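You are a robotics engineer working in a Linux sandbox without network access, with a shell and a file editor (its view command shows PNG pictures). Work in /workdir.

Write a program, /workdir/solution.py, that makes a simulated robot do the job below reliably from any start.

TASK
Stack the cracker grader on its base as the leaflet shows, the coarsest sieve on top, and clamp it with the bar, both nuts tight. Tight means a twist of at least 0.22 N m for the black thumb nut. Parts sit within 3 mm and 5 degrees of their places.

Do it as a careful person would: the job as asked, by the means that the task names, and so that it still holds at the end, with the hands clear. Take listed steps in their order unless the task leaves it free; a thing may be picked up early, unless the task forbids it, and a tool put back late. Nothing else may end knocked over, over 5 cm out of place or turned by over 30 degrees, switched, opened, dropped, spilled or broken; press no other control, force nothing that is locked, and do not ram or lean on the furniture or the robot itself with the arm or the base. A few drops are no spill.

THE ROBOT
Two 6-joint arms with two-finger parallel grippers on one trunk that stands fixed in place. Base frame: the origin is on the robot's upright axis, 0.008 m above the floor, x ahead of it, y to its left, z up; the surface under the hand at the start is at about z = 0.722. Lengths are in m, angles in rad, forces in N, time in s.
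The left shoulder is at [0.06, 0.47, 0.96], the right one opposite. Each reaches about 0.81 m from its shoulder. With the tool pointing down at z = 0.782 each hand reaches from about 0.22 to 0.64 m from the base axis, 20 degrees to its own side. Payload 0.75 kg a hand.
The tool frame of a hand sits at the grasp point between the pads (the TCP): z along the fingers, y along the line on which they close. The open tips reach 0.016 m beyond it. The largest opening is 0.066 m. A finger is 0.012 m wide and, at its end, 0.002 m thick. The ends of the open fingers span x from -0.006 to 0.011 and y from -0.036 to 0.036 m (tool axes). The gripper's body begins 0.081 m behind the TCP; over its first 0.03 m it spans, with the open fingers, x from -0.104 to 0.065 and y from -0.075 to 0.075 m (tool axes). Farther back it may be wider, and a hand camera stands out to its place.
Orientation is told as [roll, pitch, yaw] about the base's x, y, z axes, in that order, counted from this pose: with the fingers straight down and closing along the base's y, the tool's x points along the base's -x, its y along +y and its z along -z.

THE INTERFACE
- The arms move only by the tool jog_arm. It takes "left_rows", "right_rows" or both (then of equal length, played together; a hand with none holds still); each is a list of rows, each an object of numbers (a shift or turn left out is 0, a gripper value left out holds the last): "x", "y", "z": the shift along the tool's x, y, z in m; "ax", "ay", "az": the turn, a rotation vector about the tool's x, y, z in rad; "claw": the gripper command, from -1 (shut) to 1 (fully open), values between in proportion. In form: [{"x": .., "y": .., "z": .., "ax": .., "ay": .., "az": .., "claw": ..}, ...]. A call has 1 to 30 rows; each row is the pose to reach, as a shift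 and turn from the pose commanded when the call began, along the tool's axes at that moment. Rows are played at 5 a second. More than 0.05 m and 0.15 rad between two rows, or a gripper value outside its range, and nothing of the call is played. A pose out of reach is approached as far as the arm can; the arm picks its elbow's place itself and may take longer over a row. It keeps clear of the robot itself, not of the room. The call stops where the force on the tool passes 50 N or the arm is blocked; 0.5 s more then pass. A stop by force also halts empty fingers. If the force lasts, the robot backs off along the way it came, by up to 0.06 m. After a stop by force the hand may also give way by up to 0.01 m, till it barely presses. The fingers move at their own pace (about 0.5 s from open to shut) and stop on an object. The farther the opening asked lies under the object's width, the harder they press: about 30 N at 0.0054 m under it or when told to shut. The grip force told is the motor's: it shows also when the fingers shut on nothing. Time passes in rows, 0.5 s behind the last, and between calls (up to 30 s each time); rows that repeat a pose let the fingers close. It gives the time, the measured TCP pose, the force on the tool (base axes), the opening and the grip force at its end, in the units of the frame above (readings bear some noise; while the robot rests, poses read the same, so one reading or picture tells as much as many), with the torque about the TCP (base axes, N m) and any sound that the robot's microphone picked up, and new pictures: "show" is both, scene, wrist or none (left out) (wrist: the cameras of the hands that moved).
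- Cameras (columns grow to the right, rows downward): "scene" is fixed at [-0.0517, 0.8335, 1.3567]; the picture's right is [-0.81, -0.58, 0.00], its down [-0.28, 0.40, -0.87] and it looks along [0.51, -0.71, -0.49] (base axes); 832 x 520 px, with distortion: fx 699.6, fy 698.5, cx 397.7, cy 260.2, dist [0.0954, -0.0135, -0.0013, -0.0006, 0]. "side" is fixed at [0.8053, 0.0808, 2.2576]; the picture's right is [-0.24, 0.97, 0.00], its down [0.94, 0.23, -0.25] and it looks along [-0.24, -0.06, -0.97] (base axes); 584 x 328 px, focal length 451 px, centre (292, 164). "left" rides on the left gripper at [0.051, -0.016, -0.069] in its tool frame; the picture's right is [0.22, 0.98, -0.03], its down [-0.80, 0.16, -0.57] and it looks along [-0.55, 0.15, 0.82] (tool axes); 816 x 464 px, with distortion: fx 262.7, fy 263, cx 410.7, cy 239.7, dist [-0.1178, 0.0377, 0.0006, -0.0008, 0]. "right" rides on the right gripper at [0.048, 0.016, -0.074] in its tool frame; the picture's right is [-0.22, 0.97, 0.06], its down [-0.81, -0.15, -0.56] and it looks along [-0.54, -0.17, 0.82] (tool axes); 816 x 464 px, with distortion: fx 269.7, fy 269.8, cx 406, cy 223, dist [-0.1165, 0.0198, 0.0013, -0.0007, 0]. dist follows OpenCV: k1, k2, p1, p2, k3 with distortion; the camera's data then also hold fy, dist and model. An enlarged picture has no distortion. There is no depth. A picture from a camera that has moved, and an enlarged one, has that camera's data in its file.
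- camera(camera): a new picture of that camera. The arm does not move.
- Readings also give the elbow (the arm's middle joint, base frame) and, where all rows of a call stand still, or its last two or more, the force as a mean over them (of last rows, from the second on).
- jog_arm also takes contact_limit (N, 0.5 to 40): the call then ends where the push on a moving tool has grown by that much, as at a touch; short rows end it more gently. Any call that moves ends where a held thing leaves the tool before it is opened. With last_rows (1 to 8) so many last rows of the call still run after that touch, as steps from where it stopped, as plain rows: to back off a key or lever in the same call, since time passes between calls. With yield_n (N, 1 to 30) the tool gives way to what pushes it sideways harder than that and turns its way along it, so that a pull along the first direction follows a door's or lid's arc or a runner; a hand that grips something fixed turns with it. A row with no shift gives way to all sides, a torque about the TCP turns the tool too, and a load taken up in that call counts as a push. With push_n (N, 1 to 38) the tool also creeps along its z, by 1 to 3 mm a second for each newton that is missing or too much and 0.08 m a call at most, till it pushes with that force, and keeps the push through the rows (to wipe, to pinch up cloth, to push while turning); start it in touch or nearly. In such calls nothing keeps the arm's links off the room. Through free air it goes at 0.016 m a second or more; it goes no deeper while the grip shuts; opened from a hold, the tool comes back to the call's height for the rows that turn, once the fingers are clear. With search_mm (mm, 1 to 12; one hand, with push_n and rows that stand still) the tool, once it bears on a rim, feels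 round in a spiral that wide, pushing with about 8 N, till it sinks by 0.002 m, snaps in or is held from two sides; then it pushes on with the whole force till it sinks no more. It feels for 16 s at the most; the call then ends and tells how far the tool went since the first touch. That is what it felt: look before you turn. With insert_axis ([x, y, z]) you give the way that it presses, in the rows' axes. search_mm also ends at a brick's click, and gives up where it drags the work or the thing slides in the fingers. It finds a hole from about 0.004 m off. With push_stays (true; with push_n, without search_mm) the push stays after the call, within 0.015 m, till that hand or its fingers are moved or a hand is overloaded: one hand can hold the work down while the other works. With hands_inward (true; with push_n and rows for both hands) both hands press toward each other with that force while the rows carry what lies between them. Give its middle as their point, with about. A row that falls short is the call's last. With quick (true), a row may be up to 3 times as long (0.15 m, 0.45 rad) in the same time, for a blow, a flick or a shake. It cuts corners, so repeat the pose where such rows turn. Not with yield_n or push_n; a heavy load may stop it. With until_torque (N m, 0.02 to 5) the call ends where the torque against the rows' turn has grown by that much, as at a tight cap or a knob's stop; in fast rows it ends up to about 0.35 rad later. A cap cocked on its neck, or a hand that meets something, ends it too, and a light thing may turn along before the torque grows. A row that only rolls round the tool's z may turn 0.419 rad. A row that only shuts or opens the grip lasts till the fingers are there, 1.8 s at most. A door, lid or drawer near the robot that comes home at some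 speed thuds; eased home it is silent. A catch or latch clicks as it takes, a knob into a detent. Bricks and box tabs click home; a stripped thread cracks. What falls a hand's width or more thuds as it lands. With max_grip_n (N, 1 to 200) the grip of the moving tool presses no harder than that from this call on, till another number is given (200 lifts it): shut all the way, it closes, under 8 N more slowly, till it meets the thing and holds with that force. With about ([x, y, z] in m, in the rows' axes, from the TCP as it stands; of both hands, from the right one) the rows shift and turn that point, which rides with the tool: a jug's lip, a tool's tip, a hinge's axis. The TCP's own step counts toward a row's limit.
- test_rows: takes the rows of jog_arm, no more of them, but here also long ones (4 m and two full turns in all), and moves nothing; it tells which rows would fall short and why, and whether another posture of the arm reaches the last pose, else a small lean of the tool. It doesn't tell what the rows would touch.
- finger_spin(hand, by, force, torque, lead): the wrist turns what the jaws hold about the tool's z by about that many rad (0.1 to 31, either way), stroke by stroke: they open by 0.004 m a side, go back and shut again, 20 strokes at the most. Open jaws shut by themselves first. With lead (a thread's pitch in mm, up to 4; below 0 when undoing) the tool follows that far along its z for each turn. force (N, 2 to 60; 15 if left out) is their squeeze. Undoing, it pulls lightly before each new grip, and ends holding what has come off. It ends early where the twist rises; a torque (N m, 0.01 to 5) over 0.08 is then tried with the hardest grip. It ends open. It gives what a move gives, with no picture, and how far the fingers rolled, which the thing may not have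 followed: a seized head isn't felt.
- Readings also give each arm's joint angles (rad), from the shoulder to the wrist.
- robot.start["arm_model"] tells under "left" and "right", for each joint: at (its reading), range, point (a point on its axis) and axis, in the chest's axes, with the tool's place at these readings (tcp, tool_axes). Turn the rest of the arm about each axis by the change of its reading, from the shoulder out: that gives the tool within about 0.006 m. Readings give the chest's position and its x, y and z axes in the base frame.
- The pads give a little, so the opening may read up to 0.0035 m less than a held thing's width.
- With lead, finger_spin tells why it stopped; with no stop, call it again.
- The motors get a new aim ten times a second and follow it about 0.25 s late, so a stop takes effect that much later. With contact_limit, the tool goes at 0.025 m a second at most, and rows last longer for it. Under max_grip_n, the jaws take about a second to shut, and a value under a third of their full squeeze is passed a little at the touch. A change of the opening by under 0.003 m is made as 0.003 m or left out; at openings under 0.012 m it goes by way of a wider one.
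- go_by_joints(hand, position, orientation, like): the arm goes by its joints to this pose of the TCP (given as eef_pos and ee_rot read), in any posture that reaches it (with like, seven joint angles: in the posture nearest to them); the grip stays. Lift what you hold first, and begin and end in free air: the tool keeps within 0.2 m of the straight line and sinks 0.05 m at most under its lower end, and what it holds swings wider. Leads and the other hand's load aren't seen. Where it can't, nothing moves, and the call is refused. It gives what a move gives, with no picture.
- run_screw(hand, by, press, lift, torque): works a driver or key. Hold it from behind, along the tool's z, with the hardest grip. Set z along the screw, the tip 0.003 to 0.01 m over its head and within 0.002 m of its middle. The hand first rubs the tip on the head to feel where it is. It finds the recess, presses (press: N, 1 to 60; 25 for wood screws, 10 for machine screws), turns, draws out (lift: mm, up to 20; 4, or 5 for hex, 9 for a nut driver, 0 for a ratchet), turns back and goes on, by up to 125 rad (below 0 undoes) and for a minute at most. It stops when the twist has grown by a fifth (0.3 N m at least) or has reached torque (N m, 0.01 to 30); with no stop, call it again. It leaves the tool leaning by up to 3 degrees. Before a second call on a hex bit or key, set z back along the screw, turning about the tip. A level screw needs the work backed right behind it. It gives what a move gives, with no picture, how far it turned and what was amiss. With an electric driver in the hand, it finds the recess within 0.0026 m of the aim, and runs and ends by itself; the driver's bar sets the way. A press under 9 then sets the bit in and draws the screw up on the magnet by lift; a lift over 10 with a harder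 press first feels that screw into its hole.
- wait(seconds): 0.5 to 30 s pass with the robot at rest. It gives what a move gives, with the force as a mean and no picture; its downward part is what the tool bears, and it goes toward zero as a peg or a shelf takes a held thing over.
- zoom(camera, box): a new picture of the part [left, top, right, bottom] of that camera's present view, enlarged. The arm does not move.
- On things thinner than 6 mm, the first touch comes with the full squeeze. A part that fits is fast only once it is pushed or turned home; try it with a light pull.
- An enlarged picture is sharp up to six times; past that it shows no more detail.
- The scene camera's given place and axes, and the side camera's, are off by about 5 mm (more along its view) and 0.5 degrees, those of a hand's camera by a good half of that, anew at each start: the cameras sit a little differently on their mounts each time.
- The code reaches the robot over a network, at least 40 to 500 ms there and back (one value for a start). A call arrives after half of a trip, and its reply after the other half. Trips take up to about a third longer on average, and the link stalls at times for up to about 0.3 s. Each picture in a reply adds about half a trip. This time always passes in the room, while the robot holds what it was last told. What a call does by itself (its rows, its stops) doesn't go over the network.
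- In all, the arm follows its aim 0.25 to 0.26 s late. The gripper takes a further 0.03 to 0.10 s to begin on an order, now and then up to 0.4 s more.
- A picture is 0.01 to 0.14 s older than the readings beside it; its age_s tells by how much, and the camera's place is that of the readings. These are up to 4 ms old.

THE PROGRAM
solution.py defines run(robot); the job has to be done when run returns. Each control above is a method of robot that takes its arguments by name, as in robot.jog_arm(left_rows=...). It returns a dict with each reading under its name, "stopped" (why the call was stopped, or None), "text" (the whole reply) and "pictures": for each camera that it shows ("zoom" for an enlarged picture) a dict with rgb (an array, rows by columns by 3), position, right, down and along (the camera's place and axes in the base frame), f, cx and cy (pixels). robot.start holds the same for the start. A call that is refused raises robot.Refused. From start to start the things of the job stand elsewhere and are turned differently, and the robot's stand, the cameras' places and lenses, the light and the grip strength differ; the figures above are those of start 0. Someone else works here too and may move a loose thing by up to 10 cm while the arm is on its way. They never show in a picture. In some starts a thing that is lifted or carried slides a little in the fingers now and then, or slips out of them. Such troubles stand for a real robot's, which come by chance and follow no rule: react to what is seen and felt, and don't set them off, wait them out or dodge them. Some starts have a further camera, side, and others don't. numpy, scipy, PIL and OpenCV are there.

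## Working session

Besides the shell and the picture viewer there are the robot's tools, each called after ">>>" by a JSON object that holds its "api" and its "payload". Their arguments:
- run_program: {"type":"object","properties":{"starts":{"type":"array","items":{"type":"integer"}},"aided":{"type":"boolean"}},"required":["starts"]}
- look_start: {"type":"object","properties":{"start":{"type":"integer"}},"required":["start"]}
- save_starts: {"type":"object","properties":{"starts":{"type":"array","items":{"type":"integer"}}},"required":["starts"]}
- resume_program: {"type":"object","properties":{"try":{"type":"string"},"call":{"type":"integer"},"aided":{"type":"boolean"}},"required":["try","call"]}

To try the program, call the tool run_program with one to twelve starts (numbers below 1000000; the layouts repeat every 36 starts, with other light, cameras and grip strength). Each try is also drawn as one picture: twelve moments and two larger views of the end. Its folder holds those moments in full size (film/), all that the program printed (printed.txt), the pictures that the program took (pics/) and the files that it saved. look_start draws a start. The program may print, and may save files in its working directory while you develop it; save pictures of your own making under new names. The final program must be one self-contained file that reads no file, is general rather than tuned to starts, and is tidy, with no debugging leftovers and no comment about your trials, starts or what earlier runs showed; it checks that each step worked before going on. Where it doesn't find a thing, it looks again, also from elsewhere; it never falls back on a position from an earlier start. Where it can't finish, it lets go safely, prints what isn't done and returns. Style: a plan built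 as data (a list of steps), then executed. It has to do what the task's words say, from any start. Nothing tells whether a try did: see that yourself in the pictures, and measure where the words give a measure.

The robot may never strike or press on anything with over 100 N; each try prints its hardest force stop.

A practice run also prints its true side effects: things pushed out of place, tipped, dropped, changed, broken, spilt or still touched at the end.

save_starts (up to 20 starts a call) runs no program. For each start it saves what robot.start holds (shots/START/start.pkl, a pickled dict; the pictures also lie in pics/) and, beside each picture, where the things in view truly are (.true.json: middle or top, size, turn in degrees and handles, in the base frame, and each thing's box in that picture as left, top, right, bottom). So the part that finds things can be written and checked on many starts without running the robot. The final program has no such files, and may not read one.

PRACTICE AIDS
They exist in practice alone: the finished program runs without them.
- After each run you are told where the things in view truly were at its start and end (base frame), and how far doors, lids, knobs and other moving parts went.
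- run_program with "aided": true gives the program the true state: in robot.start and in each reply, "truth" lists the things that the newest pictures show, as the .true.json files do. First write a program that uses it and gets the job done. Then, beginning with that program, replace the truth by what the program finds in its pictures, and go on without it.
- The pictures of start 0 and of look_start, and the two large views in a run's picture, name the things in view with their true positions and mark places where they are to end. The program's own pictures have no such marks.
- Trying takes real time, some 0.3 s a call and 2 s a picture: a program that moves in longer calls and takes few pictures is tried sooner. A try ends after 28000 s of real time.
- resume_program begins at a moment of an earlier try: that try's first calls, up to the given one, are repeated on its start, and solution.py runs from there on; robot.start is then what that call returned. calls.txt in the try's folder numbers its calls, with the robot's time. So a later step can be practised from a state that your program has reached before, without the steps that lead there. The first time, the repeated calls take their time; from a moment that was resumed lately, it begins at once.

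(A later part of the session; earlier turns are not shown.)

View /workdir/dev/m1.png

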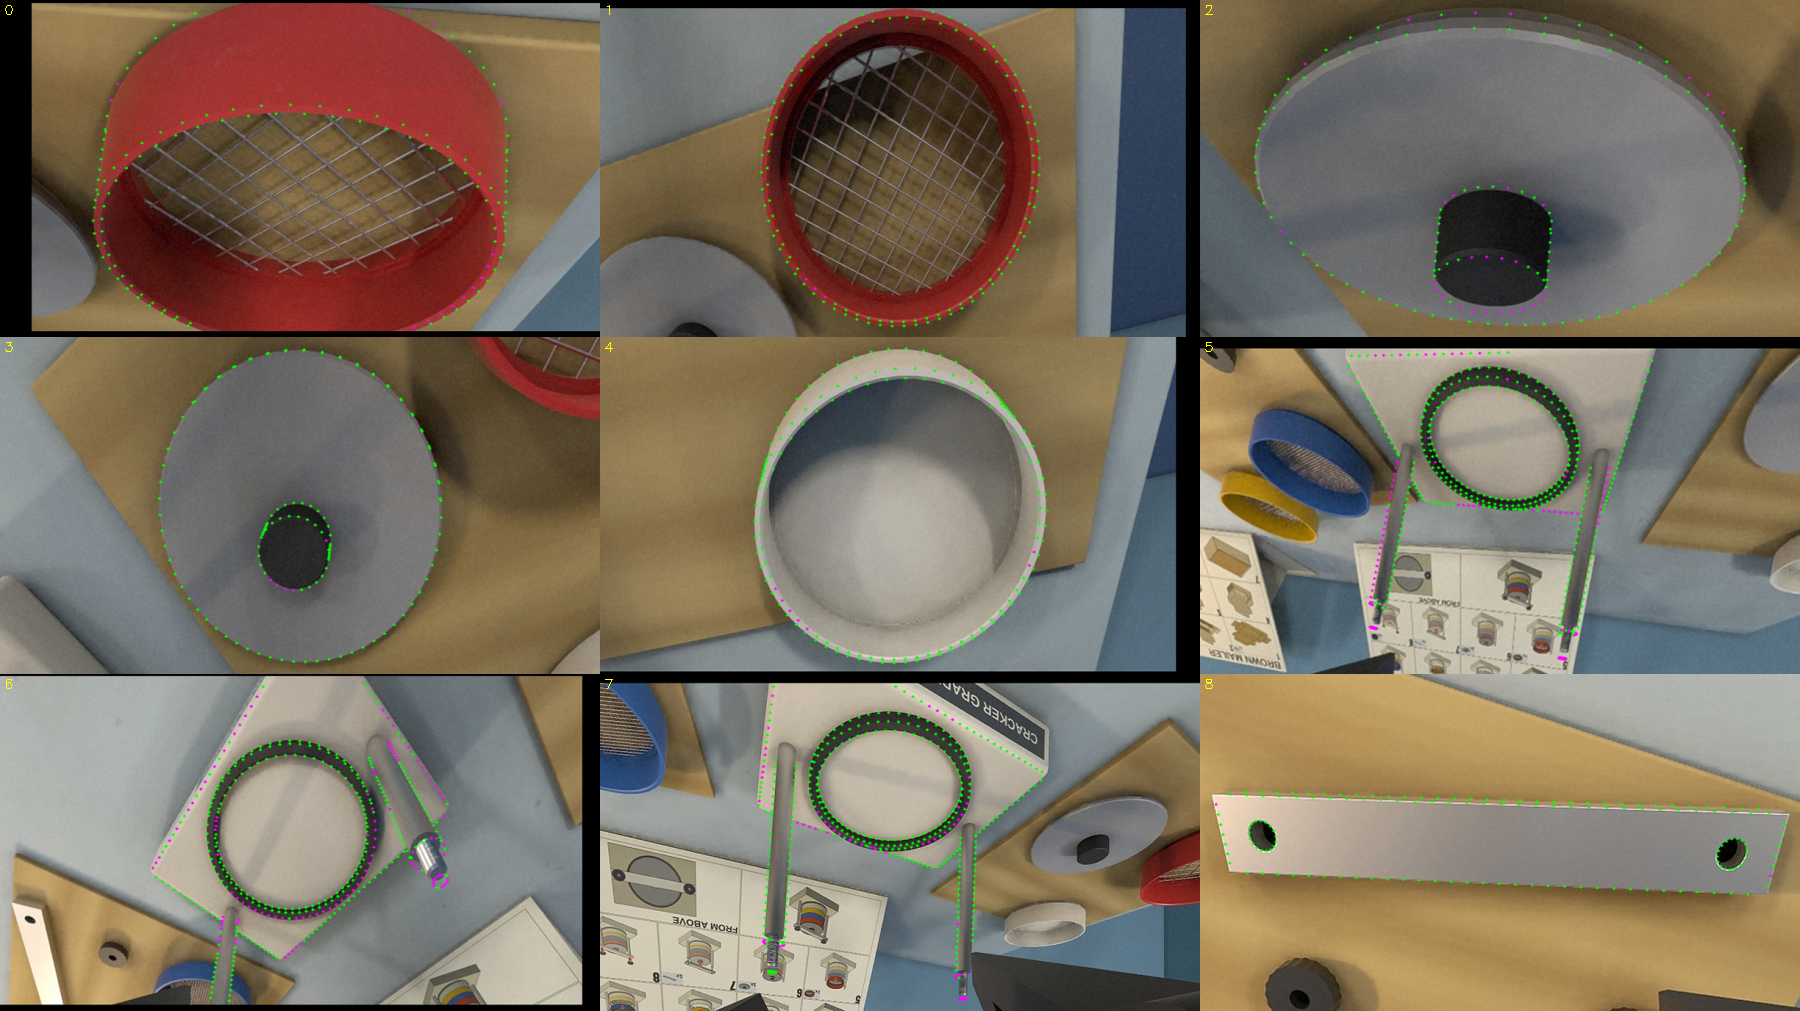

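View /workdir/dev/m2.png

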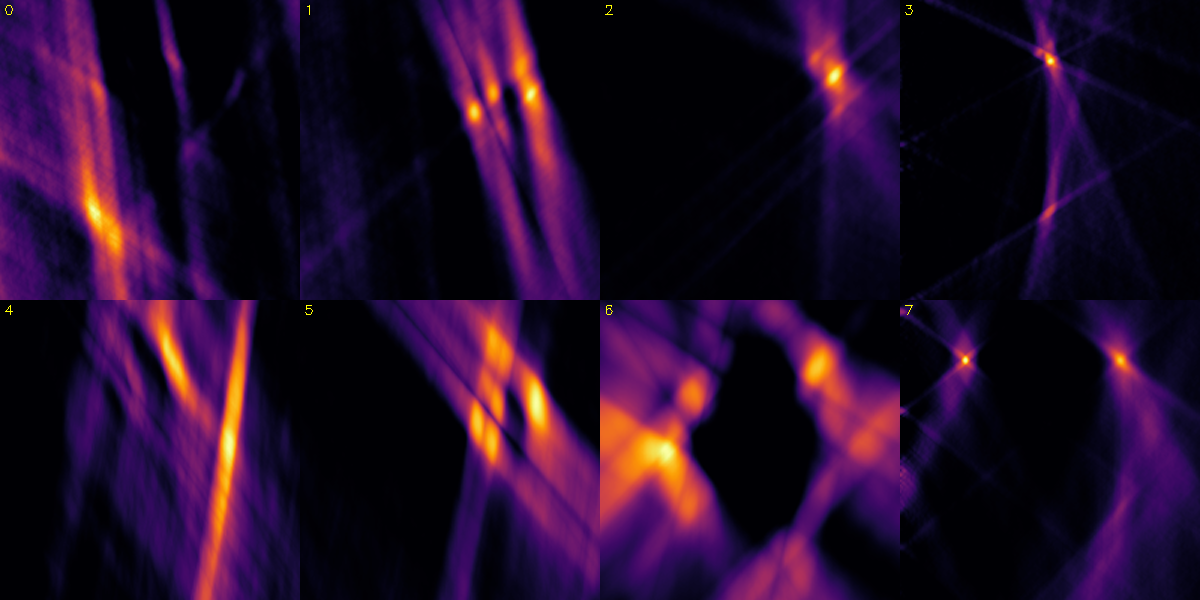

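```bash
cd /workdir && ls -la . src dev runs && cat src/a_geometry.py src/b_arm.py
```

```text
.:
total 60
drwxr-xr-x  8 agent agent  4096 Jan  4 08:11 .
drwxr-xr-x 22 root  root   4096 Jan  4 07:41 ..
drwxr-xr-x  3 agent agent  4096 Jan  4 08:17 dev
drwxr-xr-x  2 agent agent  4096 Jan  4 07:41 pics
drwxr-xr-x  8 agent agent  4096 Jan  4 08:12 runs
drwxr-xr-x 50 agent agent  4096 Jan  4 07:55 shots
-rw-r--r--  1 agent agent 26422 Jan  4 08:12 solution.py
drwxr-xr-x  2 agent agent  4096 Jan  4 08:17 src
drwxr-xr-x  3 agent agent  4096 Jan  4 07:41 start0

dev:
total 170056
drwxr-xr-x 3 agent agent     4096 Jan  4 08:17 .
drwxr-xr-x 8 agent agent     4096 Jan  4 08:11 ..
drwxr-xr-x 2 agent agent     4096 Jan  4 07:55 __pycache__
-rw-r--r-- 1 agent agent     4143 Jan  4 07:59 ba.py
-rw-r--r-- 1 agent agent 63510251 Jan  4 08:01 ba_005_start0.pkl
-rw-r--r-- 1 agent agent 63513981 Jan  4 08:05 ba_005_start9.pkl
-rw-r--r-- 1 agent agent      377 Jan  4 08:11 build.py
-rw-r--r-- 1 agent agent     2069 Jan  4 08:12 design.py
-rw-r--r-- 1 agent agent      806 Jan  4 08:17 draw.py
-rw-r--r-- 1 agent agent     2037 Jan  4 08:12 exp.py
-rw-r--r-- 1 agent agent     1706 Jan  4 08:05 fitk.py
-rw-r--r-- 1 agent agent     3371 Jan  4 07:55 kin.py
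-rw-r--r-- 1 agent agent  2527212 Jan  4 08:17 m1.png
-rw-r--r-- 1 agent agent   686072 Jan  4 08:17 m2.png
-rw-r--r-- 1 agent agent      512 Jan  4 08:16 meas.py
-rw-r--r-- 1 agent agent      825 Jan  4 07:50 mont.py
-rw-r--r-- 1 agent agent     1321 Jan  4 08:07 plot.py
-rw-r--r-- 1 agent agent     1592 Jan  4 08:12 rec.py
-rw-r--r-- 1 agent agent     1655 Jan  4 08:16 replay.py
-rw-r--r-- 1 agent agent    37895 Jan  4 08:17 sol.py
-rw-r--r-- 1 agent agent     1402 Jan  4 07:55 t2.py
-rw-r--r-- 1 agent agent     2613 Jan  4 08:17 t3.py
-rw-r--r-- 1 agent agent     1022 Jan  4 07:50 tab.py
-rw-r--r-- 1 agent agent 43771163 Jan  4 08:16 v008.pkl

runs:
total 32
drwxr-xr-x 8 agent agent 4096 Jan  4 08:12 .
drwxr-xr-x 8 agent agent 4096 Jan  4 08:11 ..
drwxr-xr-x 4 agent agent 4096 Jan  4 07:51 003_start0
drwxr-xr-x 4 agent agent 4096 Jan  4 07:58 005_start0
drwxr-xr-x 4 agent agent 4096 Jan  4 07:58 005_start9
drwxr-xr-x 4 agent agent 4096 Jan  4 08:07 006_start0
drwxr-xr-x 4 agent agent 4096 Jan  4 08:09 007_start7
drwxr-xr-x 4 agent agent 4096 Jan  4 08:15 008_start0

src:
total 52
drwxr-xr-x 2 agent agent  4096 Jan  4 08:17 .
drwxr-xr-x 8 agent agent  4096 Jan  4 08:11 ..
-rw-r--r-- 1 agent agent  2683 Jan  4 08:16 a_geometry.py
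-rw-r--r-- 1 agent agent 10135 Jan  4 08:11 b_arm.py
-rw-r--r-- 1 agent agent 11511 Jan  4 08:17 c_view.py
-rw-r--r-- 1 agent agent  6612 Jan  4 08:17 d_shapes.py
-rw-r--r-- 1 agent agent  6946 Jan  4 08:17 e_fit.py
"""Stack the cracker grader in the leaflet's order, lay the bar on it and tighten both nuts.

The arms first calibrate themselves from their hand cameras. Every part is then found by
fitting its outline to the pictures, and every step of the plan is checked the same way.
Lengths are in m and angles in rad; a pose is a 4 x 4 matrix in the base frame.
"""
import itertools

import cv2
import numpy as np
from scipy import ndimage, sparse
from scipy.sparse.csgraph import connected_components, dijkstra
from scipy.spatial.transform import Rotation

MM = 0.001
DEG = np.pi / 180
X, Y, Z = np.eye(3)
FINGERS_DOWN = np.diag([-1.0, 1.0, -1.0])


class Trouble(Exception):
    """A step did not work as planned."""


# ---------------------------------------------------------------- geometry

def norm(v):
    return np.linalg.norm(v, axis=-1)


def unit(v):
    return v / np.maximum(norm(v), 1e-12)[..., None]


def wrap(angle, period=2 * np.pi):
    return (angle + period / 2) % period - period / 2


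def rot(vector):
    vector = np.array(vector, float)
    return Rotation.from_rotvec(vector.reshape(-1, 3)).as_matrix().reshape(vector.shape + (3,))


def about(axis, angle):
    return rot(np.multiply.outer(angle, axis))


def frame(turn=np.eye(3), shift=(0, 0, 0)):
    pose = np.zeros(np.broadcast_shapes(np.shape(turn)[:-2], np.shape(shift)[:-1]) + (4, 4))
    pose[..., :3, :3], pose[..., :3, 3], pose[..., 3, 3] = turn, shift, 1
    return pose


def inv(pose):
    return np.linalg.inv(pose)


def carry(pose, points):
    """Points given in the frame `pose`, in the frame that holds it."""
    points = np.asarray(points, float)
    if points.ndim == 1:
        return pose[..., :3, :3] @ points + pose[..., :3, 3]
    return points @ np.swapaxes(pose[..., :3, :3], -1, -2) + pose[..., None, :3, 3]


def raised(pose, height):
    return frame(shift=np.multiply.outer(height, Z)) @ pose


def nudged(pose, step):
    """The pose shifted by step[:3] and turned about its own origin by step[3:]."""
    return frame(rot(step[..., 3:]) @ pose[..., :3, :3], pose[..., :3, 3] + step[..., :3])


def step_to(pose, goal):
    """The step that nudges `pose` onto `goal`."""
    turn = goal[..., :3, :3] @ np.swapaxes(pose[..., :3, :3], -1, -2)
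    return np.concatenate([goal[..., :3, 3] - pose[..., :3, 3], Rotation.from_matrix(turn).as_rotvec()], -1)


def tilt_of(pose):
    return np.arccos(np.clip(pose[..., 2, 2], -1, 1))


def yaw_of(pose):
    return np.arctan2(pose[..., 1, 0], pose[..., 0, 0])


def heading(angle):
    return np.stack([np.cos(angle), np.sin(angle), np.zeros_like(angle)], -1)


def grid(*axes):
    return np.array(list(itertools.product(*axes)), float)
# ---------------------------------------------------------------- the arms

# Corners of one finger: x, y beyond half of the opening, z (tool axes).
FINGER = MM * np.array([(-3, 0, 16), (10, 0, 16), (-3, 3, 16), (10, 3, 16), (-19, 20, -25), (21, 20, -25),
                        (-28, 8, -48), (28, 8, -48), (-28, 25, -48), (28, 25, -48),
                        (-22, 8, -80), (22, 8, -80), (-22, 28, -80), (22, 28, -80)])
# Balls (x, y, z, radius) that fill one finger, and the rest of the hand.
FINGER_BALLS = MM * np.array([(-1, 1.5, 14, 2), (3.5, 1.5, 14, 2), (8, 1.5, 14, 2), (-1, 4.5, 7, 4), (8, 4.5, 7, 4),
                              (-4, 8, -3, 5.5), (8, 8, -3, 5.5), (-8, 11, -15, 7), (10, 11, -15, 7),
                              (-13, 14, -30, 9), (14, 14, -30, 9), (-18, 16, -48, 11), (18, 16, -48, 11),
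                              (0, 16, -52, 11), (-11, 18, -68, 13), (11, 18, -68, 13)])
BODY_BALLS = MM * np.array([(x, y, -88, 17) for x in (-8, 8) for y in range(-64, 65, 16)]
                           + [(30, 0, -88, 20), (53, -10, -80, 19), (53, 10, -80, 19), (-14, 0, -118, 36),
                              (-55, 0, -128, 22), (-90, -10, -120, 27), (-90, 10, -120, 27),
                              (-14, 0, -160, 38), (0, 0, -200, 38)])
FINGERTIP = MM * np.array([3.5, 0, 16])
WIDEST = 0.066


class Arm:
    """One arm: kinematics, calibration, and motion that makes up for its joints' friction.

    Postures are six angles: waist, upper arm from upright, elbow bend, and the wrist's roll, pitch
    and roll. `read` is the posture that the motors tell; the true one lies `offset` from it.
    """

    def __init__(self, robot, name):
        start, model = robot.start, robot.start["arm_model"][name]
        self.robot, self.name = robot, name
        shoulder, elbow, wrist = np.array(model["point"])[[1, 3, 5]]
        self.shoulder = shoulder + start["chest position"]
        self.side = np.sign(shoulder[1])
        self.upper, self.fore, self.hand = norm(elbow - shoulder), norm(wrist - elbow), norm(model["tcp"] - wrist)
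        crank = np.arccos((elbow - shoulder)[2] / self.upper) * np.sign((elbow - shoulder)[:2] @ (wrist - shoulder)[:2])
        self.limits = np.array(model["range"])[[0, 1, 3, 4, 5, 6]] + [0.12, -0.12]
        self.limits[1:3] += np.array([[1], [-1]]) * (crank - model["at"][1])
        self.limits[2, 0], self.limits[4, 0] = 0.38, 0.3
        self.offset = np.zeros(6)
        self.take(start)
        self.aim = self.read.copy()
        self.way, self.lag_change = np.zeros(6), np.zeros((2, 6))
        self.told_mount = inv(self.fk(self.read)) @ told_camera_pose(start["pictures"][name])
        self.mount = self.told_mount
        self.held = None

    def fk(self, q, joints=False):
        q = np.asarray(q)
        waist = about(Z, q[..., 0])
        forearm = waist @ about(Y, q[..., 1] + q[..., 2])
        tool = forearm @ about(Z, q[..., 3]) @ about(Y, q[..., 4]) @ about(Z, q[..., 5])
        elbow = self.shoulder + self.upper * (waist @ about(Y, q[..., 1]))[..., 2]
        wrist = elbow + self.fore * forearm[..., 2]
        pose = frame(tool, wrist + self.hand * tool[..., 2])
        return (pose, elbow, wrist) if joints else pose

    def ik(self, pose):
        """The posture for a pose; beyond the arm's reach it is stretched out toward it."""
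        d = pose[..., :3, 3] - self.hand * pose[..., :3, 2] - self.shoulder
        waist = np.arctan2(d[..., 1], d[..., 0])
        bend = np.arccos(np.clip((norm(d) ** 2 - self.upper ** 2 - self.fore ** 2) / (2 * self.upper * self.fore), -1, 1))
        lift = np.arctan2(norm(d[..., :2]), d[..., 2]) - np.arctan2(self.fore * np.sin(bend),
                                                                    self.upper + self.fore * np.cos(bend))
        m = about(Y, -lift - bend) @ about(Z, -waist) @ pose[..., :3, :3]
        return np.stack([waist, lift, bend, np.arctan2(m[..., 1, 2], m[..., 0, 2]),
                         np.arccos(np.clip(m[..., 2, 2], -1, 1)), np.arctan2(m[..., 2, 1], -m[..., 2, 0])], -1)

    def slack(self, q):
        """How far a posture lies within the joints' limits."""
        return np.minimum(q - self.limits[:, 0], self.limits[:, 1] - q).min(-1)

    def jacobian(self, q, point=np.eye(4)):
        """How a frame that rides on the tool shifts and turns with each joint."""
        return step_to(self.fk(q) @ point, self.fk(q + 1e-5 * np.eye(6)) @ point).T / 1e-5

    def balls(self, q, opening):
        """Centres and radii of balls that fill the fingers, the hand and the forearm."""
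        pose, elbow, wrist = self.fk(q, joints=True)
        finger = FINGER_BALLS + [0, opening / 2, 0, 0]
        local = np.vstack([finger, finger * [1, -1, 1, 1], BODY_BALLS])
        forearm = wrist[..., None, :] + np.linspace(0.12, 1, 8)[:, None] * (elbow - wrist)[..., None, :]
        return np.concatenate([carry(pose, local[:, :3]), forearm], -2), np.r_[local[:, 3], np.full(8, 0.04)]

    @property
    def q(self):
        return self.read + self.offset

    @property
    def pose(self):
        return self.fk(self.q)

    def take(self, reply):
        turn = Rotation.from_euler("xyz", reply[self.name + "_ee_rot"]).as_matrix() @ FINGERS_DOWN
        self.read = self.ik(frame(turn, reply[self.name + "_eef_pos"]))
        self.opening = reply[self.name + "_grip_width"]
        self.reply = reply

    def lag(self, q, way):
        """How far the aim has to lead each joint while it turns that way."""
        lever = 0.6 * np.sin(q[1]) + 0.4 * np.sin(q[1] + q[2])
        rising = np.array([0.002, 0.018 - 0.012 * lever, 0.007, -0.002, 0.003, 0.005]) + self.lag_change[0]
        falling = np.array([-0.002, -0.008 - 0.028 * lever, -0.007, -0.009, -0.005, -0.002]) + self.lag_change[1]
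        return (rising + falling) / 2 + way * (rising - falling) / 2

    def send(self, aims, **row_extras):
        """Play a list of aimed postures, one to a row."""
        for first in range(0, len(aims), 30):
            batch = np.array(aims[first:first + 30])
            steps = step_to(np.eye(4), inv(self.fk(self.aim)) @ self.fk(batch))
            rows = [dict(zip(("x", "y", "z", "ax", "ay", "az"), map(float, step)), **row_extras) for step in steps]
            self.take(self.robot.jog_arm(**{self.name + "_rows": rows}))
            self.aim = batch[-1]
            if self.reply["stopped"]:
                self.aim, self.way = self.read.copy(), np.zeros(6)
                raise Trouble(f"the {self.name} arm stopped: {self.reply['stopped']}")

    def follow(self, postures, speed=1.0, learn=True):
        """Go through true postures; `learn` when the way ends in free air, where the lag can be told."""
        corners = np.vstack([self.q, postures]) - self.offset
        fine = np.vstack([np.linspace(a, b, 12)[1:] for a, b in zip(corners, corners[1:])])
        fine = np.vstack([corners[0], fine])
        steps = step_to(self.fk(fine[:-1]), self.fk(fine[1:]))
        pace = np.max([norm(steps[:, :3]) / 0.026, norm(steps[:, 3:]) / 0.08, abs(np.diff(fine, axis=0)).max(1) / 0.1], 0)
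        clock = np.r_[0, np.cumsum(pace + 1e-9)] / speed
        phase = np.linspace(0, 1, int(clock[-1]) + 2)[1:]
        ticks = clock[-1] * (phase - 0.35 * np.sin(2 * np.pi * phase) / (2 * np.pi))
        aims, last, run = [], corners[0], np.zeros(6)
        for q in np.array([np.interp(ticks, clock, column) for column in fine.T]).T:
            way = np.where(abs(q - last) > 3e-4, np.sign(q - last), self.way)
            run = np.where(way == self.way, run, 0) + abs(q - last)
            self.way, last = way, q
            aims.append(q + self.lag(q, way))
        self.send(aims)
        if learn:
            self.learn(run > 0.01)

    def learn(self, moved):
        """Correct the lag of the joints that have just moved from where they came to rest."""
        miss = np.clip(self.aim - self.read - self.lag(self.read, self.way), -0.01, 0.01) * moved
        self.lag_change += miss * np.where(np.array([[1], [-1]]) == self.way, 0.7, 0.5)
        self.lag_change = np.clip(self.lag_change, -0.03, 0.03)

    def glide(self, goal, speed=0.3, learn=True):
        """Take the tool to a pose in a straight line."""
        path = self.ik(nudged(self.pose, np.linspace(0, 1, 7)[1:, None] * step_to(self.pose, goal)))
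        if self.slack(path).min() < -0.1 or abs(np.diff(np.vstack([self.q, path]), axis=0)).max() > 1:
            raise Trouble(f"the {self.name} arm cannot reach")
        self.follow(path, speed, learn)

    def settle(self, goal, point=np.eye(4), within=0.4 * MM, span=0.03, tries=8):
        """Bring a frame that rides on the tool onto `goal`; a turn counts as its sweep at `span`."""
        weight = np.array([1, 1, 0.5, span, span, span])
        for _ in range(tries):
            miss = step_to(self.pose @ point, goal) * weight
            if norm(miss) < within:
                break
            jacobian = self.jacobian(self.q, point) * weight[:, None]
            options = []
            for used in grid(*[(0, 1)] * 6)[1:]:
                change = np.linalg.lstsq(jacobian * used, miss, rcond=None)[0] * used
                reverses = (change * self.way < 0) @ np.array([0.3, 1.5, 0.6, 0.3, 0.4, 0.1])
                options.append((norm(miss - jacobian @ change) + (0.03 * used.sum() + 0.3 * reverses) * within, change))
            change = min(options, key=lambda option: option[0])[1]
            way = np.where(change != 0, np.sign(change), self.way)
            across = np.maximum(way * (self.read + self.lag(self.read, way) - self.aim), 0) * way * (change != 0)
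            before, self.way = self.read, way
            self.send([self.aim + 0.85 * change + 0.7 * across])
            self.learn((self.read - before) * way > 0.0025)
        return norm(step_to(self.pose @ point, goal) * weight)

    def open_to(self, opening):
        self.send([self.aim] * 2, claw=float(np.clip(2 * opening / WIDEST - 1, -1, 1)))


def told_camera_pose(picture):
    u, _, v = np.linalg.svd(np.array([picture["right"], picture["down"], picture["along"]], float).T)
    return frame(u @ v, picture["position"])
```

```bash
cd /workdir && cat src/c_view.py src/d_shapes.py
```

```text
# ---------------------------------------------------------------- pictures and calibration

class View:
    """A picture from a hand's camera, with the posture it was taken in."""

    def __init__(self, arm, picture, balls=()):
        self.arm, self.rgb, self.opening, self.balls = arm, np.asarray(picture["rgb"]), arm.opening, balls
        self.focal = np.array([picture["f"], picture.get("fy", picture["f"])], float)
        self.centre = np.array([picture["cx"], picture["cy"]]) - 0.5
        self.dist = np.array(picture.get("dist", np.zeros(5)), float)
        self.size = np.array(self.rgb.shape[1::-1])
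        radii = np.linspace(1, 2.6, 33)
        self.field = radii[np.cumprod(1 + 3 * self.dist[0] * radii ** 2 + 5 * self.dist[1] * radii ** 4 > 0.05) > 0].max()
        self.read = arm.ik(told_camera_pose(picture) @ inv(arm.told_mount))
        self.locate()

    def locate(self, error=np.zeros(6)):
        self.pose = nudged(self.arm.fk(self.read + self.arm.offset) @ self.arm.mount, error)

    def lens(self, local):
        """Pixels of points in the camera's axes."""
        xy = local[..., :2] / np.maximum(local[..., 2:], 1e-3)
        beyond = np.maximum(norm(xy) / self.field, 1)[..., None]
        x, y = np.moveaxis(xy / beyond, -1, 0)
        k1, k2, p1, p2, k3 = self.dist
        r2 = x * x + y * y
        radial = 1 + r2 * (k1 + r2 * (k2 + r2 * k3))
        bent = np.stack([x * radial + 2 * p1 * x * y + p2 * (r2 + 2 * x * x),
                         y * radial + 2 * p2 * x * y + p1 * (r2 + 2 * y * y)], -1)
        return bent * beyond * self.focal + self.centre

    def project(self, points):
        return self.lens((points - self.pose[:3, 3]) @ self.pose[:3, :3])

    def rays(self, pixels):
        matrix = np.array([[self.focal[0], 0, self.centre[0]], [0, self.focal[1], self.centre[1]], [0, 0, 1]])
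        return cv2.undistortPointsIter(pixels[:, None], matrix, self.dist, None, None, (3, 40, 1e-8))[:, 0]

    def past_fingers(self, margin):
        """Mask of the pixels that the hand's own fingers, grown by `margin`, leave free."""
        mask = np.ones(self.rgb.shape[:2], np.uint8)
        grown = (FINGER[:, None] + margin * np.vstack([np.eye(3), -np.eye(3)])).reshape(-1, 3) + Y * self.opening / 2
        for side in (1, -1):
            pixels = self.lens(carry(inv(self.arm.mount), grown * [1, side, 1]))
            cv2.fillConvexPoly(mask, cv2.convexHull(np.clip(pixels, -3e4, 3e4).astype(np.int32)), 0)
        return mask

    def shows(self, points):
        """Which points lie in the picture, clear of the hand's own fingers."""
        pixels = np.round(self.project(points)).astype(int)
        inside = np.all((pixels > 3) & (pixels < self.size - 4), -1) & ((points - self.pose[:3, 3]) @ self.pose[:3, 2] > 0.02)
        return inside & (self.past_fingers(1.5 * MM)[pixels[..., 1] * inside, pixels[..., 0] * inside] > 0)

    def blurred(self, width):
        return cv2.GaussianBlur(self.rgb.astype(np.float32), (0, 0), width)

    def colours(self, points):
        pixels = self.project(points).astype(np.float32)
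        return cv2.remap(self.blurred(0.6), pixels.reshape(len(pixels), -1, 2), None, cv2.INTER_LINEAR).reshape(points.shape)


def features(view):
    """Rays to the distinct spots of a picture, and how each looks."""
    sift = cv2.SIFT_create(1200, contrastThreshold=0.012, enable_precise_upscale=True)
    spots, looks = sift.detectAndCompute(cv2.cvtColor(view.rgb, cv2.COLOR_RGB2GRAY), view.past_fingers(5 * MM))
    if len(spots) < 2:
        return np.tile(Z, (2, 1)), np.zeros((2, 128), np.float32)
    return np.c_[view.rays(np.array([s.pt for s in spots])), np.ones(len(spots))], np.sqrt(looks / looks.sum(1)[:, None])


def tracks(views, found, gate):
    """Spots that show in three pictures or more: for each sighting its view, its spot and its ray."""
    first = np.cumsum([0] + [len(rays) for rays, _ in found])
    lines = [unit(rays @ view.pose[:3, :3].T).astype(np.float32) for view, (rays, _) in zip(views, found)]
    links = [np.zeros((2, 0), int)]
    for i, j in itertools.combinations(range(len(views)), 2):
        planes = unit(np.cross(lines[i], views[j].pose[:3, 3] - views[i].pose[:3, 3])).astype(np.float32)
        likeness = (found[i][1] @ found[j][1].T) * (abs(planes @ lines[j].T) < gate)
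        best = likeness.argmax(1)
        a = np.flatnonzero((likeness.max(1) > 0.93) & (likeness.argmax(0)[best] == np.arange(len(best))))
        second, top = np.partition(likeness[a], -2, axis=1)[:, -2:].T
        a = a[1 - top < 0.66 * (1 - second)]
        if gate > 0.02 and len(a) >= 12:
            agree = cv2.findEssentialMat(found[i][0][a, :2], found[j][0][best[a], :2], np.eye(3), cv2.RANSAC, 0.99, 0.004)[1]
            a = a[:0] if agree is None else a[agree[:, 0] > 0]
        if len(a) >= (12 if gate > 0.02 else 4):
            links.append([first[i] + a, first[j] + best[a]])
    links = np.hstack(links)
    spot = connected_components(sparse.coo_matrix((np.ones(links.shape[1]), links), (first[-1],) * 2), False)[1]
    seen_in = np.repeat(np.arange(len(views)), np.diff(first))
    sightings = np.bincount(spot)
    pictures = np.bincount(np.unique(np.c_[spot, seen_in], axis=0)[:, 0])
    keep = ((pictures >= 3) & (sightings <= pictures * 1.2))[spot]
    return seen_in[keep], np.unique(spot[keep], return_inverse=True)[1], np.vstack([rays for rays, _ in found])[keep]


def sums(index, values):
    total = np.zeros((index.max() + 1,) + values.shape[1:])
    np.add.at(total, index, values)
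    return total


# How far the joints' offsets and a camera's mount may be from what is told, and a single picture from the calibration.
ARM_DOUBT = np.array([0.02, 0.012, 0.02, 0.06, 0.06, 0.06] + [3 * MM] * 3 + [0.004] * 3)
VIEW_DOUBT = np.array([0.4 * MM, 0.4 * MM, 0.7 * MM, 0.0012, 0.0012, 0.0012])


def adjust_bundle(arms, views, seen_in, spot, rays, gate):
    """Set the arms' offsets and mounts so that the rays meet; gives the spots and the doubt left in the hands' places."""
    poses = np.array([view.pose for view in views])[seen_in]
    lines = unit(np.einsum("nij,nj->ni", poses[:, :3, :3], rays))
    across = np.eye(3) - lines[:, :, None] * lines[:, None]
    spots = np.linalg.solve(sums(spot, across) + 1e-9 * np.eye(3), sums(spot, across @ poses[:, :3, 3:]))[..., 0]
    depth = np.sum((spots[spot] - poses[:, :3, 3]) * poses[:, :3, 2], 1)
    sound = ~np.isin(spot, spot[(depth < 0.08) | (depth > 1.5)])

    prior = np.r_[np.tile(ARM_DOUBT, len(arms)), np.tile(VIEW_DOUBT, len(views))] ** -2
    state = np.r_[np.ravel([np.r_[arm.offset, step_to(arm.told_mount, arm.mount)] for arm in arms]), np.zeros(6 * len(views))]
    own, errors = state[:12 * len(arms)].reshape(-1, 12), state[12 * len(arms):].reshape(-1, 6)
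    owner = np.array([arms.index(view.arm) for view in views])
    columns = np.hstack([12 * owner[seen_in, None] + np.arange(12), own.size + 6 * seen_in[:, None] + np.arange(6)])
    for turn in range(20):
        for arm, values in zip(arms, own):
            arm.offset, arm.mount = values[:6].copy(), nudged(arm.told_mount, values[6:])
        chains = []
        for view, error in zip(views, errors):
            view.locate(error)
            q = view.read + view.arm.offset
            chains.append(np.hstack([view.arm.jacobian(q, view.arm.mount), np.kron(np.eye(2), view.arm.fk(q)[:3, :3]),
                                     np.eye(6)]))
        poses = np.array([view.pose for view in views])[seen_in]
        arrow = spots[spot] - poses[:, :3, 3]
        local = np.einsum("nji,nj->ni", poses[:, :3, :3], arrow)
        depth = np.maximum(local[:, 2:], 0.03)
        shown = local[:, :2] / depth
        miss = shown - rays[:, :2]
        weight = sound / np.sqrt(1 + (norm(miss) / max(0.0022, gate / 3 * 0.7 ** turn)) ** 2) / 0.0016
        by_spot = np.concatenate([np.tile(np.eye(2), (len(rays), 1, 1)), -shown[..., None]], 2)
        by_spot = by_spot @ np.swapaxes(poses[:, :3, :3], 1, 2) * (weight[:, None] / depth)[..., None]
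        by_state = np.zeros((len(rays), 2, len(state) + 1))
        np.put_along_axis(by_state, np.repeat(columns[:, None], 2, 1),
                          np.concatenate([-by_spot, np.cross(by_spot, arrow[:, None])], 2) @ np.array(chains)[seen_in], 2)
        by_state[..., -1] = miss * weight[:, None]
        follows = np.linalg.solve(sums(spot, np.swapaxes(by_spot, 1, 2) @ by_spot) + 400 * np.eye(3),
                                  sums(spot, np.swapaxes(by_spot, 1, 2) @ by_state))
        system = by_state.reshape(miss.size, -1).T @ (by_state - by_spot @ follows[spot]).reshape(miss.size, -1)
        spread = inv(system[:-1, :-1] + np.diag(prior))
        step = -spread @ (system[:-1, -1] + prior * state)
        state += step
        spots -= follows @ np.r_[step, 1]

    doubt = 0
    for index, view in zip(owner, views):
        slope, block = view.arm.jacobian(view.read)[:3], slice(12 * index, 12 * index + 6)
        doubt = max(doubt, np.sqrt(np.trace(slope @ spread[block, block] @ slope.T)))
    return spots[sums(spot, sound & (norm(miss) < 0.004)) >= 3], doubt


def calibrate(arms, views):
    """Calibrate from loosely matched spots, then again from those that the first result lets be matched."""
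    found = [features(view) for view in views]
    spots, doubt = np.zeros((0, 3)), np.inf
    for gate in (0.25, 0.006):
        sightings = tracks(views, found, gate)
        if len(sightings[0]) > 100:
            spots, doubt = adjust_bundle(arms, views, *sightings, gate)
    return spots, doubt


def looking(arm, eye, target, spin):
    """Tool poses that put the camera at `eye` with `target` in the part of the picture above the fingers.

    With no spin the camera is on the side of the hand that faces the shoulder.
    """
    def axes(along, up):
        side = unit(np.cross(up, along))
        return np.stack([side, np.cross(along, side), along], -1)

    along = unit(target - eye)
    outward = unit((eye - arm.shoulder) * [1, 1, 0])
    wanted = rot(along * np.asarray(spin)[..., None]) @ axes(along, outward + 0.5 * Z)
    return frame(wanted @ axes(unit(np.array([0, -0.48, 1])), Y).T, eye) @ inv(arm.mount)


# Postures of the right arm, high over the table, that show all of it and exercise every joint.
SURVEY = np.array([(0.3, -0.1, 1.7, 0.0, 1.2, -0.2), (-0.1, 0.15, 1.4, -0.4, 1.7, -1.75),
                   (0.9, -0.15, 1.75, -0.8, 1.25, -2.6), (1.05, 0.45, 1.15, -0.9, 1.45, -2.5),
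                   (1.1, 0.35, 1.35, -0.9, 0.8, -1.4), (0.9, 0.7, 0.75, 0.0, 1.45, 0.4),
                   (1.0, 0.4, 1.3, 0.45, 0.95, 1.55), (0.6, 0.6, 0.9, 0.1, 1.6, 2.2),
                   (-0.25, 0.4, 1.1, 0.25, 1.5, 2.3), (-0.25, 0.3, 1.25, 0.75, 1.4, 1.15),
                   (-0.4, -0.15, 1.8, 0.85, 0.9, 0.4)])
REST = np.array([-0.1, -0.15, 1.75, 0.0, 1.45, 0.0])


def on_side(arm, postures):
    return postures * [-arm.side, 1, 1, -arm.side, 1, -arm.side]


def photo(arm, points=None):
    """A new picture from the hand's camera, enlarged around `points` if any are given."""
    if points is None:
        return View(arm, arm.robot.camera(camera=arm.name)["pictures"][arm.name])
    whole = View(arm, arm.robot.start["pictures"][arm.name])
    pixels = whole.lens(carry(inv(arm.pose @ arm.mount), points))
    low = np.clip(pixels.min(0) - 4, 0, whole.size - 60)
    high = np.clip(pixels.max(0) + 4, low + 40, whole.size)
    return View(arm, arm.robot.zoom(camera=arm.name, box=[int(v) for v in (*low, *high)])["pictures"]["zoom"])
# ---------------------------------------------------------------- the parts' shapes

class Shape:
    """A part at nominal size, in mm, upright with the middle of its foot at the origin.

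    Solids: tubes (x, inner radius, outer radius, foot, top) and boxes (half length, half width, foot, top).
    Edges that show: circles (x, radius, z), sides of cylinders (x, radius, foot, top), and level
    rectangles (half length, half width, z).
    """

    def __init__(self, tubes=(), boxes=(), circles=(), sides=(), rectangles=()):
        self.tubes, self.boxes, self.circles, self.sides, self.rectangles = (
            MM * np.array(rows, float).reshape(-1, width)
            for rows, width in zip((tubes, boxes, circles, sides, rectangles), (5, 4, 3, 4, 3)))
        self.height = max(np.r_[self.tubes[:, 4], self.boxes[:, 3]])
        self.radius = max(np.r_[self.tubes[:, 2], norm(self.boxes[:, :2])])
        self.round = not len(self.boxes)

    def edges(self, eye):
        """Points on the edges as seen from `eye`, and the edges' directions there."""
        points, directions = [], []

        def line(a, b):
            along = (np.arange(count := int(norm(b - a) / 0.007) + 4) + 1) / (count + 1)
            points.append(a + along[:, None] * (b - a))
            directions.append(np.tile(unit(b - a), (count, 1)))

        for x, radius, z in self.circles:
            angles = np.linspace(0, 2 * np.pi, int(14 + 750 * radius), endpoint=False)
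            points.append(radius * heading(angles) + [x, 0, z])
            directions.append(heading(angles + np.pi / 2))
        for x, radius, foot, top in self.sides:
            for way in (1, -1):
                angle = np.arctan2(eye[1], eye[0] - x) + way * np.arccos(min(1, radius / norm(eye[:2] - [x, 0])))
                line(*(radius * heading(angle) + [[x, 0, foot], [x, 0, top]]))
        for corner in self.rectangles:
            corners = corner * np.array([(1, 1, 1), (-1, 1, 1), (-1, -1, 1), (1, -1, 1), (1, 1, 1)])
            for a, b in zip(corners, corners[1:]):
                line(a, b)
        return np.vstack(points), np.vstack(directions)

    def hides(self, eye, points, grown):
        """Whether the solids, grown by that much, lie between the eye and each point."""
        ray = eye - points + 1e-9
        hidden = np.zeros(len(points), bool)

        def between(axes, low, high):
            a, b = (low - grown - points[:, axes]) / ray[:, axes], (high + grown - points[:, axes]) / ray[:, axes]
            return np.maximum(np.minimum(a, b).max(1), 0), np.minimum(np.maximum(a, b).min(1), 1)

        for x, inner, outer, foot, top in self.tubes:
            enter, leave = between([2], foot, top)
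            start = points[:, :2] - [x, 0]
            closest = np.clip(-np.sum(start * ray[:, :2], 1) / norm(ray[:, :2]) ** 2, enter, leave)
            radii = norm(start + np.array([enter, leave, closest])[..., None] * ray[:, :2])
            hidden |= (enter < leave) & (radii[2] < outer + grown) & (radii.max(0) > inner - grown)
        for length, width, foot, top in self.boxes:
            enter, leave = between([0, 1, 2], np.array([-length, -width, foot]), np.array([length, width, top]))
            hidden |= enter < leave
        return hidden

    def distance(self, points):
        """Signed distance from points to the solids."""
        def outside(*excess):
            return np.sqrt(sum(np.maximum(e, 0) ** 2 for e in excess)) + np.minimum(np.max(excess, 0), 0)

        x, y, z = np.moveaxis(points, -1, 0)
        found = [outside(abs(x) - length, abs(y) - width, np.maximum(foot - z, z - top))
                 for length, width, foot, top in self.boxes]
        for middle, inner, outer, foot, top in self.tubes:
            radius = np.hypot(x - middle, y)
            found.append(outside(np.maximum(radius - outer, (inner or -1) - radius), np.maximum(foot - z, z - top)))
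        return np.min(found, 0)


def on_posts(*rows):
    return [(x,) + row for x in (POST, -POST) for row in rows]


POST = 85.0
BASE = Shape(tubes=[(0, 60, 66, 40, 46)] + on_posts((0, 7, 40, 185), (0, 4, 185, 206)), boxes=[(100, 75, 0, 40)],
             circles=[(0, 60, 40), (0, 60, 46), (0, 66, 40), (0, 66, 46)] + on_posts((7, 185), (2.8, 206)),
             sides=on_posts((7, 44, 185)), rectangles=[(99, 74, 39.9)])
WALL = dict(circles=[(0, 62.5, 35), (0, 60, 35), (0, 62.5, 5)], sides=[(0, 62.5, 5, 35)])
SIEVE = Shape(tubes=[(0, 60, 62.5, 5, 35), (0, 56, 59, 0, 5)], **WALL)
PAN = Shape(tubes=[(0, 60, 62.5, 5, 35), (0, 0, 59, 0, 5)], **WALL)
LID = Shape(tubes=[(0, 0, 59, 0, 5), (0, 0, 62.5, 5, 8), (0, 0, 15, 8, 26)],
            circles=[(0, 62.5, 5), (0, 62.5, 8), (0, 15, 8), (0, 15, 26)], sides=[(0, 15, 8, 26)])
BAR = Shape(boxes=[(100, 13, 0, 12)], circles=on_posts((5, 12)), rectangles=[(100, 13, 12), (100, 13, 0)])
NUT = Shape(tubes=[(0, 4, 14.7, 0, 13)], circles=[(0, 14.7, 0), (0, 14.7, 13), (0, 4, 13)], sides=[(0, 14.7, 0, 13)])


class Thing:
    """A part of the grader and where it is believed to be."""

    def __init__(self, name, shape, pose=None, scale=1.0):
        self.name, self.shape, self.pose, self.scale = name, shape, pose, scale

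    @property
    def place(self):
        return self.pose[:3, 3]

    @property
    def height(self):
        return self.shape.height * self.scale

    @property
    def radius(self):
        return self.shape.radius * self.scale

    def local(self, points):
        return (points - self.place) @ self.pose[:3, :3] / self.scale

    def at(self, points):
        """Points of the nominal shape, in mm, in the base frame."""
        return carry(self.pose, np.asarray(points) * MM * self.scale)

    def edges(self, eye):
        points, directions = self.shape.edges(self.local(eye))
        return self.at(points / MM), directions @ self.pose[:3, :3].T

    def distance(self, points):
        return self.shape.distance(self.local(points)) * self.scale


def hidden_by(things, balls, eye, points, own=None):
    """Which points the things, or the balls of the arms, hide from the eye."""
    hidden = np.zeros(len(points), bool)
    for thing in things:
        ends = points if thing is own else points + 4 * MM * unit(eye - points)
        hidden |= thing.shape.hides(thing.local(eye), thing.local(ends), (-0.3 if thing is own else 0.5) * MM)
    for centres, radii in balls:
        lines = unit(points - eye)
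        along = np.clip(lines @ (centres - eye).T, 0, norm(points - eye)[:, None] - 3 * MM)
        hidden |= (norm(eye + along[..., None] * lines[:, None] - centres) < 1.15 * radii + MM).any(1)
    return hidden
```

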